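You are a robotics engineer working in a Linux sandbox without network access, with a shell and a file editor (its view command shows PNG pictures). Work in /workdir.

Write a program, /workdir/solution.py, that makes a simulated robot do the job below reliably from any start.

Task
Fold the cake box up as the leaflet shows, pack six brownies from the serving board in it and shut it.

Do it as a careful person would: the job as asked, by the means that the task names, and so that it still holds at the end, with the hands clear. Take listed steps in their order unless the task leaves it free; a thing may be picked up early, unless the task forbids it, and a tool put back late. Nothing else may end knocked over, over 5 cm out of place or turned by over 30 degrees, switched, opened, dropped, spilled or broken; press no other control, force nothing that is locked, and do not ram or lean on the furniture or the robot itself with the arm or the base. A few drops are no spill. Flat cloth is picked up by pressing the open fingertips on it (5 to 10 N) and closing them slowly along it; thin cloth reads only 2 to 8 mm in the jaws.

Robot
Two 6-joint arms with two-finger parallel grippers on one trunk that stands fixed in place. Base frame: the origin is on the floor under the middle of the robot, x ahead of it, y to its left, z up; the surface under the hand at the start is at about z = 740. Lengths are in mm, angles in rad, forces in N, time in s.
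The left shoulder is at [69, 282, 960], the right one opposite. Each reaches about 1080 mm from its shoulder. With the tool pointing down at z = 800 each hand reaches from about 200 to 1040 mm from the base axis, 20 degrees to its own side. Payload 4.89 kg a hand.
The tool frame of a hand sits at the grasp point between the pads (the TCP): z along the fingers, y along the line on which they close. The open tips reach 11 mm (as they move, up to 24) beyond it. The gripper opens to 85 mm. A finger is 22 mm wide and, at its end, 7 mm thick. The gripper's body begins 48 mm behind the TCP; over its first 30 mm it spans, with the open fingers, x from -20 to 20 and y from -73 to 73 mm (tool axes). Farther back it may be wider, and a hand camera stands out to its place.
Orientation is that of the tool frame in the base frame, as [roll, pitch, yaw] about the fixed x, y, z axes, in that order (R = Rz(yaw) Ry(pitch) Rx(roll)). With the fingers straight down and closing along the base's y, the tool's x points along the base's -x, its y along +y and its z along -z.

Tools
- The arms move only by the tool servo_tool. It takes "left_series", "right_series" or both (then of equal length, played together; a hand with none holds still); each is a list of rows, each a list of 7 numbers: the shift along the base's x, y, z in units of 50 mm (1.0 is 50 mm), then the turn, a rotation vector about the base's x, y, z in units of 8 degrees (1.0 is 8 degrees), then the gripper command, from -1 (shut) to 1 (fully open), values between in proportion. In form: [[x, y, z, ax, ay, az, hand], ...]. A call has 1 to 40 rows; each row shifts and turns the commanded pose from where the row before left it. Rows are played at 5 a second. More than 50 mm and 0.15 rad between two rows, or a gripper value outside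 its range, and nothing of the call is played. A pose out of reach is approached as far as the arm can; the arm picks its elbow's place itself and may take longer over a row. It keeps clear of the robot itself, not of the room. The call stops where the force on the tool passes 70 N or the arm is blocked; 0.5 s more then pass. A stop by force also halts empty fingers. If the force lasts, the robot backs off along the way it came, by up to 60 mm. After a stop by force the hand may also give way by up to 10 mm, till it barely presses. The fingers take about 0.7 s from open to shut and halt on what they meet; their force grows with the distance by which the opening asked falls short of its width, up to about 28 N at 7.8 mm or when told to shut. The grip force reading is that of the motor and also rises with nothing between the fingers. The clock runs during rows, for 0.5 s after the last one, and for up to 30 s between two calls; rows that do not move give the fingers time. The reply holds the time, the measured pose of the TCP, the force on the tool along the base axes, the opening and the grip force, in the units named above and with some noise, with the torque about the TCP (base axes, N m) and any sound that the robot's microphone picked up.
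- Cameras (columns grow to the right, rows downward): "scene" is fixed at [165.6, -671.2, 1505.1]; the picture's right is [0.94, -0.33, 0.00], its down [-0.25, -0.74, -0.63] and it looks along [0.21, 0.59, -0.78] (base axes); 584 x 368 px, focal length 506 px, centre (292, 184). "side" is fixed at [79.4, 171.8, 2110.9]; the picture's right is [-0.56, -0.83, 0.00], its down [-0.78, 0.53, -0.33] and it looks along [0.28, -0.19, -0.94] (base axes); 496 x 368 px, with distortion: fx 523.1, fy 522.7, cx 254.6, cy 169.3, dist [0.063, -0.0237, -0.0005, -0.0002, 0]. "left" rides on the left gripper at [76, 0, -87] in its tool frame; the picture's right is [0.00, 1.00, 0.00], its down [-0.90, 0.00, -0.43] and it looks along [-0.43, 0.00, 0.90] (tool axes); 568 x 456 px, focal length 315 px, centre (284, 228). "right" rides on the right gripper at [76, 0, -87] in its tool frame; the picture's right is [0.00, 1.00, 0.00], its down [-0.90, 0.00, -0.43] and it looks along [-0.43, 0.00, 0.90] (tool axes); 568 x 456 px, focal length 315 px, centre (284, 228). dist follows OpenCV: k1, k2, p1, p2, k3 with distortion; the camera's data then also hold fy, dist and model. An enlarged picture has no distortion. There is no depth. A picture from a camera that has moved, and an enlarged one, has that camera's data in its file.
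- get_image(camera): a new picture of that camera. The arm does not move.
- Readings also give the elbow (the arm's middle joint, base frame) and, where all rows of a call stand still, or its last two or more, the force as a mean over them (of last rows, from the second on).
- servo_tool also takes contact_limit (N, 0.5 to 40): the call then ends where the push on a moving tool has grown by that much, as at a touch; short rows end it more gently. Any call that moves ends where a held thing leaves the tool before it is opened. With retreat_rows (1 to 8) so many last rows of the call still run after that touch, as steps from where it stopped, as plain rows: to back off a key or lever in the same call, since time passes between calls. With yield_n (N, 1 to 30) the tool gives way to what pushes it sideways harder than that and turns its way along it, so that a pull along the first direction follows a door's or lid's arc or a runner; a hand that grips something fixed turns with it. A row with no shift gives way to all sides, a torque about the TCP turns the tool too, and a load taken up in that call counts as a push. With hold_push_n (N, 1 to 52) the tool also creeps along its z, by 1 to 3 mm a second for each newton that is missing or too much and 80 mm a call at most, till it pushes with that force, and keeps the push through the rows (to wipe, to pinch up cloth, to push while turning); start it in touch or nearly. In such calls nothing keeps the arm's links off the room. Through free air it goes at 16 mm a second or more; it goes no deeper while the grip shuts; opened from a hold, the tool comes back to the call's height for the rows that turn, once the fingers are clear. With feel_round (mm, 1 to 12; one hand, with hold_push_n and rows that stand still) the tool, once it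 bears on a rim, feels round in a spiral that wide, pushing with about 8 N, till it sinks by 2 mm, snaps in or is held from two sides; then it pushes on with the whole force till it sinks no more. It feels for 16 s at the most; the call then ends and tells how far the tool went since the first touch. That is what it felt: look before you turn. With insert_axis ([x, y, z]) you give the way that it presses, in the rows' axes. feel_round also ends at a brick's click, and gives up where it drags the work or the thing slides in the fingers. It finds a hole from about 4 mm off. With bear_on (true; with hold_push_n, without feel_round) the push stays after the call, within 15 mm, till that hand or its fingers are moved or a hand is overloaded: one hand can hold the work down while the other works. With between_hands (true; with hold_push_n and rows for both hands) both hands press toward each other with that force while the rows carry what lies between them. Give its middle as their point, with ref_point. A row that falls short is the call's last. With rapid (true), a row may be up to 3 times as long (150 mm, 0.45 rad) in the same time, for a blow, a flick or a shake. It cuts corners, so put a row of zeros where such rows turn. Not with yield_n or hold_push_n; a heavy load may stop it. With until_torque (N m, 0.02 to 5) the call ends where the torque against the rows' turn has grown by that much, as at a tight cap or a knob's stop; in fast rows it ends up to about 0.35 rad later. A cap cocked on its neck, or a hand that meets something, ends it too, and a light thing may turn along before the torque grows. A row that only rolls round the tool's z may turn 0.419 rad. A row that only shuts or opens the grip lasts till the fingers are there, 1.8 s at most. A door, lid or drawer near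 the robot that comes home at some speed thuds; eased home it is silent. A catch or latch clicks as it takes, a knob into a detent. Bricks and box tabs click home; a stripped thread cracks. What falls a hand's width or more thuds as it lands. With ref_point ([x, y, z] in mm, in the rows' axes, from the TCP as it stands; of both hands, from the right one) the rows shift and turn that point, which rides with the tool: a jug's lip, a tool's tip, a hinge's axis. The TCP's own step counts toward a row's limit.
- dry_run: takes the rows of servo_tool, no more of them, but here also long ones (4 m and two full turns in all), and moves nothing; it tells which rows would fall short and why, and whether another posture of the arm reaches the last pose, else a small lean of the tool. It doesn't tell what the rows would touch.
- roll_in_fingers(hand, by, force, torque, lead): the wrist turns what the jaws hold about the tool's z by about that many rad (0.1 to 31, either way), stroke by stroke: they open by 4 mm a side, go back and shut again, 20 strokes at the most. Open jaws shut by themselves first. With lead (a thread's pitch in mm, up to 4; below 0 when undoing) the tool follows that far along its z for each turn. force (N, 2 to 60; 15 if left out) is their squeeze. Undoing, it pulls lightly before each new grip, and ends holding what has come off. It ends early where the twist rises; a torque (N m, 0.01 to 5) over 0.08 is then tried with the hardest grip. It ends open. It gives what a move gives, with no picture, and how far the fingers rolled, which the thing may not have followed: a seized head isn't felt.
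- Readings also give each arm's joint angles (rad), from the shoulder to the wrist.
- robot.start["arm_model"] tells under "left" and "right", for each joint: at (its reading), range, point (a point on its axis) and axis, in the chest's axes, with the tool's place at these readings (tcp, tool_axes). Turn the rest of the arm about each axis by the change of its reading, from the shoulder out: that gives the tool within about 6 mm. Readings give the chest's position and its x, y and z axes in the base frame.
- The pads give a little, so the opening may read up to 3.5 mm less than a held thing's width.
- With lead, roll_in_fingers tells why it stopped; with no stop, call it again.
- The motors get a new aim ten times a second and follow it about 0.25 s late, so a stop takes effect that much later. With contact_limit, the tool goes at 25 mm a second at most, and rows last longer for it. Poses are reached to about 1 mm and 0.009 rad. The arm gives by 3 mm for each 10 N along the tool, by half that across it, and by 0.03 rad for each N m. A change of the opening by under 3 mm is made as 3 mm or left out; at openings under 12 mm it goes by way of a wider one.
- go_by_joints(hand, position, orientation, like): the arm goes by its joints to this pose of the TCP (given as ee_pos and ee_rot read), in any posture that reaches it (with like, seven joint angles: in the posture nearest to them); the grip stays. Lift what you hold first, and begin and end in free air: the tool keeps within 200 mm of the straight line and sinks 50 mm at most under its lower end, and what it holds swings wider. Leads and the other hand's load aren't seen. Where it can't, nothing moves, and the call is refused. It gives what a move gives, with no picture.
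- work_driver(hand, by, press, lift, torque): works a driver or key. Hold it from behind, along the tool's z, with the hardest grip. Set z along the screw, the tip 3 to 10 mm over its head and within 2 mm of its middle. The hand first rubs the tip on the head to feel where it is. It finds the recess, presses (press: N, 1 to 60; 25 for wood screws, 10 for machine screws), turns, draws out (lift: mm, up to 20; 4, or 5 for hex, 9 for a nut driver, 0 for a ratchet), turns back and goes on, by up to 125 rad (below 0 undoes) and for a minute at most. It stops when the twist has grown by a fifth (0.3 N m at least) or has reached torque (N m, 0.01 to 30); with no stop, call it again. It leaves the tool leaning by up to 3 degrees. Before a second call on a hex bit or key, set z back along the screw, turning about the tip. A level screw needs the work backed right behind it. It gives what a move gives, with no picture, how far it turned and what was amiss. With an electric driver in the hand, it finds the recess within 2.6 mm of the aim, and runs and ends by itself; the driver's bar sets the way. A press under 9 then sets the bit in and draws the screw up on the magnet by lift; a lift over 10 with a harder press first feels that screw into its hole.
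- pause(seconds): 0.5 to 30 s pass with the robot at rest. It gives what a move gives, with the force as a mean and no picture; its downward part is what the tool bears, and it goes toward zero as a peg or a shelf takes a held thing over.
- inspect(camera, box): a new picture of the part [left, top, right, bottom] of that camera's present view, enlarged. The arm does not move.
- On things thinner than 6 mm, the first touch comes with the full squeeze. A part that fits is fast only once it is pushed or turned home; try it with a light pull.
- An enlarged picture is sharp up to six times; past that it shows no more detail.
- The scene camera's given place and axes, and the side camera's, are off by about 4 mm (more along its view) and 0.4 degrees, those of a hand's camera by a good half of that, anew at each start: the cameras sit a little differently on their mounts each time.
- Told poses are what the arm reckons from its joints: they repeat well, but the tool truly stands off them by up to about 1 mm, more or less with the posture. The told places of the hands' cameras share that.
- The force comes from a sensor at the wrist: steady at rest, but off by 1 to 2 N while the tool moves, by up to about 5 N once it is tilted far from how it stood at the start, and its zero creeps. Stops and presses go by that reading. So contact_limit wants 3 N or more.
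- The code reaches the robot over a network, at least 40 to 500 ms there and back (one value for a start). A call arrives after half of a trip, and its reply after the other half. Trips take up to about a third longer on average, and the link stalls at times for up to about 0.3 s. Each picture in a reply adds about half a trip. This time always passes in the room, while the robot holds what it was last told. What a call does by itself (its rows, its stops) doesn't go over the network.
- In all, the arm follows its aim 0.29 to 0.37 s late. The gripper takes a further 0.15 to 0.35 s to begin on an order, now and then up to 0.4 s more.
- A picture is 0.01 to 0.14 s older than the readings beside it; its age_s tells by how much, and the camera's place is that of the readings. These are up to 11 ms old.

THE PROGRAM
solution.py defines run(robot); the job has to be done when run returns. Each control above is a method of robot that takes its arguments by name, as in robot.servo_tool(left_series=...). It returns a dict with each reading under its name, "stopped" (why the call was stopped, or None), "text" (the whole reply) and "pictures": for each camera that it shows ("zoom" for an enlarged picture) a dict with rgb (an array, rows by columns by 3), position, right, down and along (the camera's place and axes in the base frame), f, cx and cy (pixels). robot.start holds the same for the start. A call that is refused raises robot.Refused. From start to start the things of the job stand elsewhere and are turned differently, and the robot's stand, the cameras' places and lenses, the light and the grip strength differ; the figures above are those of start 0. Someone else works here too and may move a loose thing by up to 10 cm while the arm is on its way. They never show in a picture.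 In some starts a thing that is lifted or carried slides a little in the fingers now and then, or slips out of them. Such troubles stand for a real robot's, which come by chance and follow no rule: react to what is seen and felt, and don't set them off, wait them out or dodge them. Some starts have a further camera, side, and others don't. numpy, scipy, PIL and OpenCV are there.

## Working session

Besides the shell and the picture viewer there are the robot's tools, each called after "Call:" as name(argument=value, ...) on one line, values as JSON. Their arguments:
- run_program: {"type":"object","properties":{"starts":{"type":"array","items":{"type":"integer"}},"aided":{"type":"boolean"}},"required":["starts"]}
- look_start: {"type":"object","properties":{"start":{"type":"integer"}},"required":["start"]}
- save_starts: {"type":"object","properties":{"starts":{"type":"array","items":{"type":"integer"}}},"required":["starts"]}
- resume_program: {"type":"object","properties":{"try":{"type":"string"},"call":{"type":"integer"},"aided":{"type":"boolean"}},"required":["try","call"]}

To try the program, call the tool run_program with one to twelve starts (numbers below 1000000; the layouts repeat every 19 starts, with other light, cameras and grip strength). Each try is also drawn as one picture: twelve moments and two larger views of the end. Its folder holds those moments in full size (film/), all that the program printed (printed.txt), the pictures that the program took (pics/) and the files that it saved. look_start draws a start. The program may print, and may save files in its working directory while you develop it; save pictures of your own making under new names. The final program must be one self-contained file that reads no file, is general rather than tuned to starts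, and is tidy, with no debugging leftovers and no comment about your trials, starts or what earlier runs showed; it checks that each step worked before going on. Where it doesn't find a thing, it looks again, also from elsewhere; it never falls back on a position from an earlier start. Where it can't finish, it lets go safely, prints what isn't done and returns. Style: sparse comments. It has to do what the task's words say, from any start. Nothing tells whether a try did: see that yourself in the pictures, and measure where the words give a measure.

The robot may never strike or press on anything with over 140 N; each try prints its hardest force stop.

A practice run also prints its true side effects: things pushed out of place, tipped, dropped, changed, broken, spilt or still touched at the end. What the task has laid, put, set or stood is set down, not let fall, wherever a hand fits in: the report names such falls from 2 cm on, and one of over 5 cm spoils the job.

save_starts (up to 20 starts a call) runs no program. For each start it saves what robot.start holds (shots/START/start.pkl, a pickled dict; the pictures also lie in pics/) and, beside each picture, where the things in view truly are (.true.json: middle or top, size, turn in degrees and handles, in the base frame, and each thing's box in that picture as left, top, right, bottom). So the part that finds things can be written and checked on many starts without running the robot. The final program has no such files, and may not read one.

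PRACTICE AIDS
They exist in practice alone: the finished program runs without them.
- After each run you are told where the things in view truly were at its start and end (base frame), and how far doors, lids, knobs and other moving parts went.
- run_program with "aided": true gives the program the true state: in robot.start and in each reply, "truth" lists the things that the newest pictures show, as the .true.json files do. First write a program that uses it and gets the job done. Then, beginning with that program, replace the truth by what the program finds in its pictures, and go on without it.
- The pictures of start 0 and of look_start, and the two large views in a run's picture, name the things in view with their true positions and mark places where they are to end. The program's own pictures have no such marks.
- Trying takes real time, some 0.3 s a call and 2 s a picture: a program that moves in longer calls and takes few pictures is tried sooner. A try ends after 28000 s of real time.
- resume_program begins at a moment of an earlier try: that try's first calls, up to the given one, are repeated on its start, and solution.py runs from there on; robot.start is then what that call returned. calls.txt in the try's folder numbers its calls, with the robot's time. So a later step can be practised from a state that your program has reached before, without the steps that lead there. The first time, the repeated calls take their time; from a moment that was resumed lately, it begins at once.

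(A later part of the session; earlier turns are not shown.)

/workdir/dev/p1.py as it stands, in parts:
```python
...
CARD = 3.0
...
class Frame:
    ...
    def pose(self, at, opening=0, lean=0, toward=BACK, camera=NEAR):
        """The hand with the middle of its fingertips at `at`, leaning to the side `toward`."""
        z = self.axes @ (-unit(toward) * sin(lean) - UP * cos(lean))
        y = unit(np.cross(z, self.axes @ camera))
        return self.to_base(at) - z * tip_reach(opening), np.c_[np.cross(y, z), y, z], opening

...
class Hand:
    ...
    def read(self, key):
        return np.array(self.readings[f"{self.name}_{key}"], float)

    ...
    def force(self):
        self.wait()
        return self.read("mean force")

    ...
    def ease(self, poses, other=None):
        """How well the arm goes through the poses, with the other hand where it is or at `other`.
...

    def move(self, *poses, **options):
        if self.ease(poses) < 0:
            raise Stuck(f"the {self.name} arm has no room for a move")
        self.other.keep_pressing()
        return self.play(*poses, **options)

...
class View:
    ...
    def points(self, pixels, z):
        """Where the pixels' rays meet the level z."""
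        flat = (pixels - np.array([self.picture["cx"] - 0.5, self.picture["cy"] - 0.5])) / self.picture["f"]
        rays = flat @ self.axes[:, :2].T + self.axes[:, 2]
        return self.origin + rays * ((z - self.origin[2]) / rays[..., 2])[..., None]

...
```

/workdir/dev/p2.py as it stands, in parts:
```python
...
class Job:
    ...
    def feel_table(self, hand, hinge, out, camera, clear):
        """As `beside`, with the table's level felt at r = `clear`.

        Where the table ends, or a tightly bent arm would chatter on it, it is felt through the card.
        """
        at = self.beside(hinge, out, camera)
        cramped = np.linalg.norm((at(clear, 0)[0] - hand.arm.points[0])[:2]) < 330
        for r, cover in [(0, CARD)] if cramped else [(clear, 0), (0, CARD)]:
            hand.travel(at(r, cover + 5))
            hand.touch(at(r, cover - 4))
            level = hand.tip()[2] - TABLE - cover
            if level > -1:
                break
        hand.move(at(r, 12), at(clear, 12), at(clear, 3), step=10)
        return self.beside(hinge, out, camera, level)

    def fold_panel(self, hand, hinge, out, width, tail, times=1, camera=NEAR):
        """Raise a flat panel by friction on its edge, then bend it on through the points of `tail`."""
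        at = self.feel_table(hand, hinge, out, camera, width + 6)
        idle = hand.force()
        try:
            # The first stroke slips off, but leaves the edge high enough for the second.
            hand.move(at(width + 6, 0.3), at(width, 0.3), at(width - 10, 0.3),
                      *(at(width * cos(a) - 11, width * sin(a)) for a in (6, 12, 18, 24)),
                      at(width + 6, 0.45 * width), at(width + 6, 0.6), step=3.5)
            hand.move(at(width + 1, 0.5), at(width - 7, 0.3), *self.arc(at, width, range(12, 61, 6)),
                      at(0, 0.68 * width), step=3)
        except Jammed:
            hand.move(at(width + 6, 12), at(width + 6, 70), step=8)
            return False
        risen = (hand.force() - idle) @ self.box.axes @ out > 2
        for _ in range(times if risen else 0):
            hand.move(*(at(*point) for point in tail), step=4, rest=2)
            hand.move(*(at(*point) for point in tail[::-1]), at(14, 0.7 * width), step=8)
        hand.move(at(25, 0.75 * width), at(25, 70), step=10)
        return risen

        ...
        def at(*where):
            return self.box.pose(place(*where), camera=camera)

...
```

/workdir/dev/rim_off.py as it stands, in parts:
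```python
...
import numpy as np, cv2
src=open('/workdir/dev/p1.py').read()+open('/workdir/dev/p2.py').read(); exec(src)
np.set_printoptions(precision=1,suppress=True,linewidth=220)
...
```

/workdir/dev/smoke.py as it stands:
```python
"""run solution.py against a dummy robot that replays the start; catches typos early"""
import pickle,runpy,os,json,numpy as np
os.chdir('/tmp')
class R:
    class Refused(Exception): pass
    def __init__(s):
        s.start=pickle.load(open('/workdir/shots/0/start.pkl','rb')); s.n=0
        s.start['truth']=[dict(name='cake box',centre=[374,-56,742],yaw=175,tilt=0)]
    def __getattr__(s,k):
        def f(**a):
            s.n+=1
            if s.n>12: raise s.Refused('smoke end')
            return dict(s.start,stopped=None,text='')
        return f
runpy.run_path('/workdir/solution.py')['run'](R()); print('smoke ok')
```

Call:
run_program(starts=[372,362])

```text
start 372: the program ran to its end; ended at 722 s after 258 calls; force stops 2, the hardest at 79 N; side effects: none; picture: runs/220_start372/film.png
truly, at the start (base frame, mm): cake box middle [423.0, -108.0, 741.0], turned -147.0 degrees; brownie middle [634.0, 180.0, 759.0], turned -83.0 degrees; cake box inside top [424.0, -109.0, 743.0], turned -147.0 degrees; brownie middle [664.0, -178.0, 759.0], turned -84.0 degrees; brownie middle [648.0, -35.0, 759.0], turned -81.0 degrees; brownie middle [649.0, 37.0, 759.0], turned -85.0 degrees; brownie middle [656.0, -107.0, 759.0], turned -88.0 degrees; brownie middle [642.0, 109.0, 759.0], turned -90.0 degrees; cake box lid flap middle [590.0, -361.0, 741.0], turned to 0.0 degrees (shut 90.0, open 0.0); cake box left lid wing middle [615.0, -233.0, 741.0], turned to 0.0 degrees (shut 90.0, open 0.0);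 cake box lid middle [537.0, -281.0, 741.0], turned to 0.0 degrees (shut 90.0, open 0.0); snowman head middle [653.0, 413.0, 767.0], turned -90.0 degrees; cake box right lid wing middle [462.0, -334.0, 741.0], turned to 0.0 degrees (shut 90.0, open 0.0); cake box left front ear middle [448.0, 37.0, 741.0], turned to 0.0 degrees (shut 90.0, open 0.0); cake box left back ear middle [565.0, -140.0, 741.0], turned to 0.0 degrees (shut 90.0, open 0.0); serving board middle [651.0, 1.0, 744.0], turned -86.0 degrees
truly, at the end (base frame, mm): cake box middle [458.0, -6.0, 741.0], turned -175.0 degrees; brownie middle [634.0, 180.0, 759.0], turned -83.0 degrees; cake box inside top [458.0, -8.0, 743.0], turned -175.0 degrees; brownie middle [664.0, -178.0, 759.0], turned -84.0 degrees; brownie middle [648.0, -35.0, 759.0], turned -81.0 degrees; brownie middle [649.0, 37.0, 759.0], turned -85.0 degrees; brownie middle [656.0, -107.0, 759.0], turned -88.0 degrees; brownie middle [642.0, 109.0, 759.0], turned -90.0 degrees; cake box right back ear middle [405.0, -97.0, 761.0], turned to 81.8 degrees (shut 90.0, open 0.0); cake box left back ear middle [525.0, -87.0, 761.0], turned to 82.1 degrees (shut 90.0, open 0.0); cake box back wall middle [467.0, -109.0, 752.0], turned to 31.9 degrees (shut 90.0, open 0.0); cake box right side middle [376.0, -13.0, 761.0], turned to 88.5 degrees (shut 90.0, open 0.0); cake box left side middle [540.0, 0.0, 761.0], turned to 88.5 degrees (shut 90.0, open 0.0); cake box wall top middle [451.0, 77.0, 781.0], turned to 84.8 degrees (shut 90.0, open 0.0); cake box lid middle [474.0, -195.0, 805.0], turned to -0.6 degrees (shut 90.0, open 0.0); cake box right lid wing middle [397.0, -196.0, 819.0], turned to 93.9 degrees (shut 90.0, open 0.0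)
truly, parts that move: cake box lid flap turns from 90 (shut) to 0 (open) degrees: 0 at the start, 0 to 97.9 on the way, 51.6 at the end; cake box left lid wing turns from 90 (shut) to 0 (open) degrees: 0 at the start, 0 to 172 on the way, 94.1 at the end; cake box lid turns from 90 (shut) to 0 (open) degrees: 0 at the start, -0.6 to 1 on the way, -0.6 at the end; cake box right lid wing turns from 90 (shut) to 0 (open) degrees: 0 at the start, 0 to 172 on the way, 93.9 at the end; cake box left front ear turns from 90 (shut) to 0 (open) degrees: 0 at the start, -37.3 to 154.7 on the way, 89.5 at the end; cake box left back ear turns from 90 (shut) to 0 (open) degrees: 0 at the start, -37.3 to 158.7 on the way, 82.1 at the end; cake box back wall turns from 90 (shut) to 0 (open) degrees: -0 at the start, -0.4 to 89.5 on the way, 31.9 at the end; cake box right back ear turns from 90 (shut) to 0 (open) degrees: 0 at the start, -28.6 to 153.1 on the way, 81.8 at the end
feel d638 lev0.20; panel True; feel d671 lev0.10; panel True; feel d448 lev-29.60; LAPSE 138 [-2.3 -3.   6.3]; feel d448 lev0.30; feel d576 lev0.20; panel True; feel d341 lev-29.80; LAPSE 225 [0.1 0.7 7.3]; panel False; LAPSE 232 [1.4 2.  6.8]; feel d341 lev0.10; panel True; feel d428 lev0.20; panel True; LAST 5 folding the lid's wings and flap call 258 t722

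start 362: the program ran to its end; ended at 730 s after 263 calls; force stops 2, the hardest at 78 N; side effects: none; picture: runs/220_start362/film.png
truly, at the start (base frame, mm): cake box middle [567.0, 21.0, 742.0], turned -50.0 degrees; brownie middle [810.0, 8.0, 759.0], turned -135.0 degrees; cake box inside top [569.0, 22.0, 743.0], turned -50.0 degrees; brownie middle [623.0, -212.0, 759.0], turned -129.0 degrees; brownie middle [854.0, 64.0, 759.0], turned -128.0 degrees; brownie middle [713.0, -99.0, 759.0], turned -126.0 degrees; brownie middle [765.0, -49.0, 759.0], turned -130.0 degrees; brownie middle [668.0, -156.0, 759.0], turned -133.0 degrees; cake box left back ear middle [584.0, 166.0, 742.0], turned to 0.0 degrees (shut 90.0, open 0.0); cake box left lid wing middle [670.0, 225.0, 741.0], turned to 0.0 degrees (shut 90.0, open 0.0); cake box left side middle [503.0, 99.0, 742.0], turned to -0.0 degrees (shut 90.0, open 0.0); cake box back wall middle [649.0, 89.0, 742.0], turned to -0.1 degrees (shut 90.0, open 0.0); cake box right front ear middle [549.0, -125.0, 742.0], turned to -0.0 degrees (shut 90.0, open 0.0); cake box lid middle [727.0, 153.0, 741.0], turned to 0.1 degrees (shut 90.0, open 0.0); cake box inner wall middle [450.0, -76.0, 742.0], turned to 0.0 degrees (shut 90.0, open 0.0); cake box wall top middle [468.0, -61.0, 742.0], turned to 0.0 degrees (shut 90.0, open 0.0)
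truly, at the end (base frame, mm): cake box middle [598.0, 54.0, 741.0], turned -42.0 degrees; brownie middle [810.0, 8.0, 759.0], turned -135.0 degrees; cake box inside top [600.0, 55.0, 743.0], turned -42.0 degrees; brownie middle [623.0, -212.0, 759.0], turned -129.0 degrees; brownie middle [854.0, 64.0, 759.0], turned -128.0 degrees; brownie middle [713.0, -99.0, 759.0], turned -126.0 degrees; brownie middle [765.0, -49.0, 759.0], turned -130.0 degrees; brownie middle [668.0, -156.0, 759.0], turned -133.0 degrees; cake box right back ear middle [701.0, 78.0, 761.0], turned to 82.3 degrees (shut 90.0, open 0.0); cake box left back ear middle [612.0, 158.0, 761.0], turned to 82.0 degrees (shut 90.0, open 0.0); cake box back wall middle [668.0, 131.0, 752.0], turned to 31.9 degrees (shut 90.0, open 0.0); cake box right side middle [659.0, -1.0, 761.0], turned to 88.9 degrees (shut 90.0, open 0.0); cake box left side middle [538.0, 109.0, 761.0], turned to 88.7 degrees (shut 90.0, open 0.0); cake box wall top middle [543.0, -8.0, 781.0], turned to 86.7 degrees (shut 90.0, open 0.0); cake box lid middle [725.0, 195.0, 805.0], turned to -0.6 degrees (shut 90.0, open 0.0); cake box inner wall middle [545.0, -5.0, 762.0], turned to 92.3 degrees (shut 90.0, open 0.0)
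truly, parts that move: cake box left back ear turns from 90 (shut) to 0 (open) degrees: 0 at the start, -31.2 to 154.8 on the way, 82 at the end; cake box left lid wing turns from 90 (shut) to 0 (open) degrees: 0 at the start, 0 to 172 on the way, 93.5 at the end; cake box left side turns from 90 (shut) to 0 (open) degrees: -0 at the start, -0 to 147.4 on the way, 88.7 at the end; cake box back wall turns from 90 (shut) to 0 (open) degrees: -0.1 at the start, -0.3 to 89.7 on the way, 31.9 at the end; cake box right front ear turns from 90 (shut) to 0 (open) degrees: -0 at the start, -57.2 to 158.8 on the way, 89.5 at the end; cake box lid turns from 90 (shut) to 0 (open) degrees: 0.1 at the start, -0.6 to 0.8 on the way, -0.6 at the end; cake box inner wall turns from 90 (shut) to 0 (open) degrees: 0 at the start, 0 to 105.2 on the way, 92.3 at the end; cake box wall top turns from 90 (shut) to 0 (open) degrees: 0 at the start, -0.5 to 97.6 on the way, 86.7 at the end
feel d676 lev0.70; panel False; feel d674 lev0.70; panel True; feel d730 lev1.00; panel True; feel d528 lev-29.50; LAPSE 145 [-1.2  1.2  7.6]; feel d528 lev0.60; feel d829 lev0.00; panel True; feel d602 lev-30.00; LAPSE 231 [-4.4  0.   9.4]; panel False; feel d602 lev0.10; panel True; feel d769 lev0.20; panel True; LAST 5 folding the lid's wings and flap call 263 t730
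```

```bash
cd /workdir && python - <<'E'
p=open('dev/p1.py').read()
p=p.replace('''    def move(self, *poses, **options):
        if self.ease(poses) < 0:''','''    def is_cramped(self, pose):
        """The arm is so tightly bent there that its fingertips would chatter on the bare table."""
        return np.linalg.norm((pose[0] - self.arm.points[0])[:2]) < 360

    def move(self, *poses, **options):
        if self.ease(poses) < 0:''')
open('dev/p1.py','w').write(p)
s=open('dev/p2.py').read()
s=s.replace('''        Where the table ends, or a tightly bent arm would chatter on it, it is felt through the card.
''','''        Where the table ends or the arm is cramped, it is felt through the card.
''')
s=s.replace('''        cramped = np.linalg.norm((at(clear, 0)[0] - hand.arm.points[0])[:2]) < 330
        for r, cover in [(0, CARD)] if cramped else [(clear, 0), (0, CARD)]:''','''        for r, cover in [(0, CARD)] if hand.is_cramped(at(clear, 0)) else [(clear, 0), (0, CARD)]:''')
s=s.replace('''        idle = hand.force()
        try:
''','''        idle, low = hand.force(), 0.3 * hand.is_cramped(at(width, 0))
        try:
''')
s=s.replace('at(width - 10, 0.3),','at(width - 10, low),').replace('at(width - 7, 0.3),','at(width - 7, low),')
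open('dev/p2.py','w').write(s)
E
cat dev/p1.py dev/p2.py > solution.py; python dev/smoke.py; awk 'length>110' solution.py; diff dev/sol_216.py solution.py; cp solution.py dev/sol_221.py; cp dev/p1.py dev/p1_221.py; cp dev/p2.py dev/p2_221.py
```

```text
Stopped, as smoke end. Not done: finding the things, folding the sides, folding the ears, rolling the front wall, folding the back wall, folding the lid's wings and flap, pressing the tabs home, packing the brownies, shutting the box.
smoke ok
37a38,41
> class Jammed(Stuck):
>     """The robot stopped a move."""
> 
> 
272a277,280
>     def is_cramped(self, pose):
>         """The arm is so tightly bent there that its fingertips would chatter on the bare table."""
>         return np.linalg.norm((pose[0] - self.arm.points[0])[:2]) < 360
> 
300c308
<                 raise Stuck(f"the {self.name} hand was stopped: {reply['stopped']}")
---
>                 raise Jammed(f"the {self.name} hand was stopped: {reply['stopped']}")
786c794
<         Where the table ends, or a tightly bent arm would chatter on it, it is felt through the card.
---
>         Where the table ends or the arm is cramped, it is felt through the card.
789,790c797
<         cramped = np.linalg.norm((at(clear, 0)[0] - hand.arm.points[0])[:2]) < 330
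<         for r, cover in [(0, CARD)] if cramped else [(clear, 0), (0, CARD)]:
---
>         for r, cover in [(0, CARD)] if hand.is_cramped(at(clear, 0)) else [(clear, 0), (0, CARD)]:
802,808c809,819
<         idle = hand.force()
<         # The first stroke slips off, but leaves the edge high enough for the second.
<         hand.move(at(width + 6, 0.3), at(width, 0.3), at(width - 10, 0),
<                   *(at(width * cos(a) - 11, width * sin(a)) for a in (6, 12, 18, 24)),
<                   at(width + 6, 0.45 * width), at(width + 6, 0.6), step=3.5)
<         hand.move(at(width + 1, 0.5), at(width - 7, 0), *self.arc(at, width, range(12, 61, 6)),
<                   at(0, 0.68 * width), step=3)
---
>         idle, low = hand.force(), 0.3 * hand.is_cramped(at(width, 0))
>         try:
>             # The first stroke slips off, but leaves the edge high enough for the second.
>             hand.move(at(width + 6, 0.3), at(width, 0.3), at(width - 10, low),
>                       *(at(width * cos(a) - 11, width * sin(a)) for a in (6, 12, 18, 24)),
>                       at(width + 6, 0.45 * width), at(width + 6, 0.6), step=3.5)
>             hand.move(at(width + 1, 0.5), at(width - 7, low), *self.arc(at, width, range(12, 61, 6)),
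>                       at(0, 0.68 * width), step=3)
>         except Jammed:
>             hand.move(at(width + 6, 12), at(width + 6, 70), step=8)
>             return False
918c929
<         """The ear's fluted top edge shows along the end of the tray."""
---
>         """The ear's cut edge shows as a brown line along the end of the tray."""
921,923c932,935
<         lines = np.vstack([ear.patch(-s * np.arange(6, 37), np.arange(-6, 7), 40) for ear in ears])
<         light = np.log(view.sample(view.rgb, lines).sum(2))
<         return np.median(np.abs(light[:, 6:] + light[:, :-6] - 2 * light[:, 3:-3]), 1).max() > 0.22
---
>         rgb = np.array([view.sample(view.rgb, ear.patch(-s * np.arange(6, 16), np.arange(-10, 11), 40))
>                         for ear in ears])
>         hue = np.log(rgb[..., 2] / rgb[..., 0]).mean(2)
>         return (hue[:, 8:] + hue[:, :-8] - 2 * hue[:, 4:-4]).max() > 0.125
950,952c962,965
<         hand.move(at(90, 0.3), *(at(*polar(76 - inward * a, a)) for a in range(0, 41, 5)),
<                   at(92, 48), at(90, 1), step=4)
<         hand.move(at(83, 1), at(80, 4), at(76, 14), at(70, 24), at(66, 28), step=4, rest=1)
---
>         with suppress(Jammed):
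>             hand.move(at(90, 0.3), *(at(*polar(76 - inward * a, a)) for a in range(0, 41, 5)),
>                       at(92, 48), at(90, 1), step=4)
>             hand.move(at(83, 1), at(80, 4), at(76, 14), at(70, 24), at(66, 28), step=4, rest=1)
```

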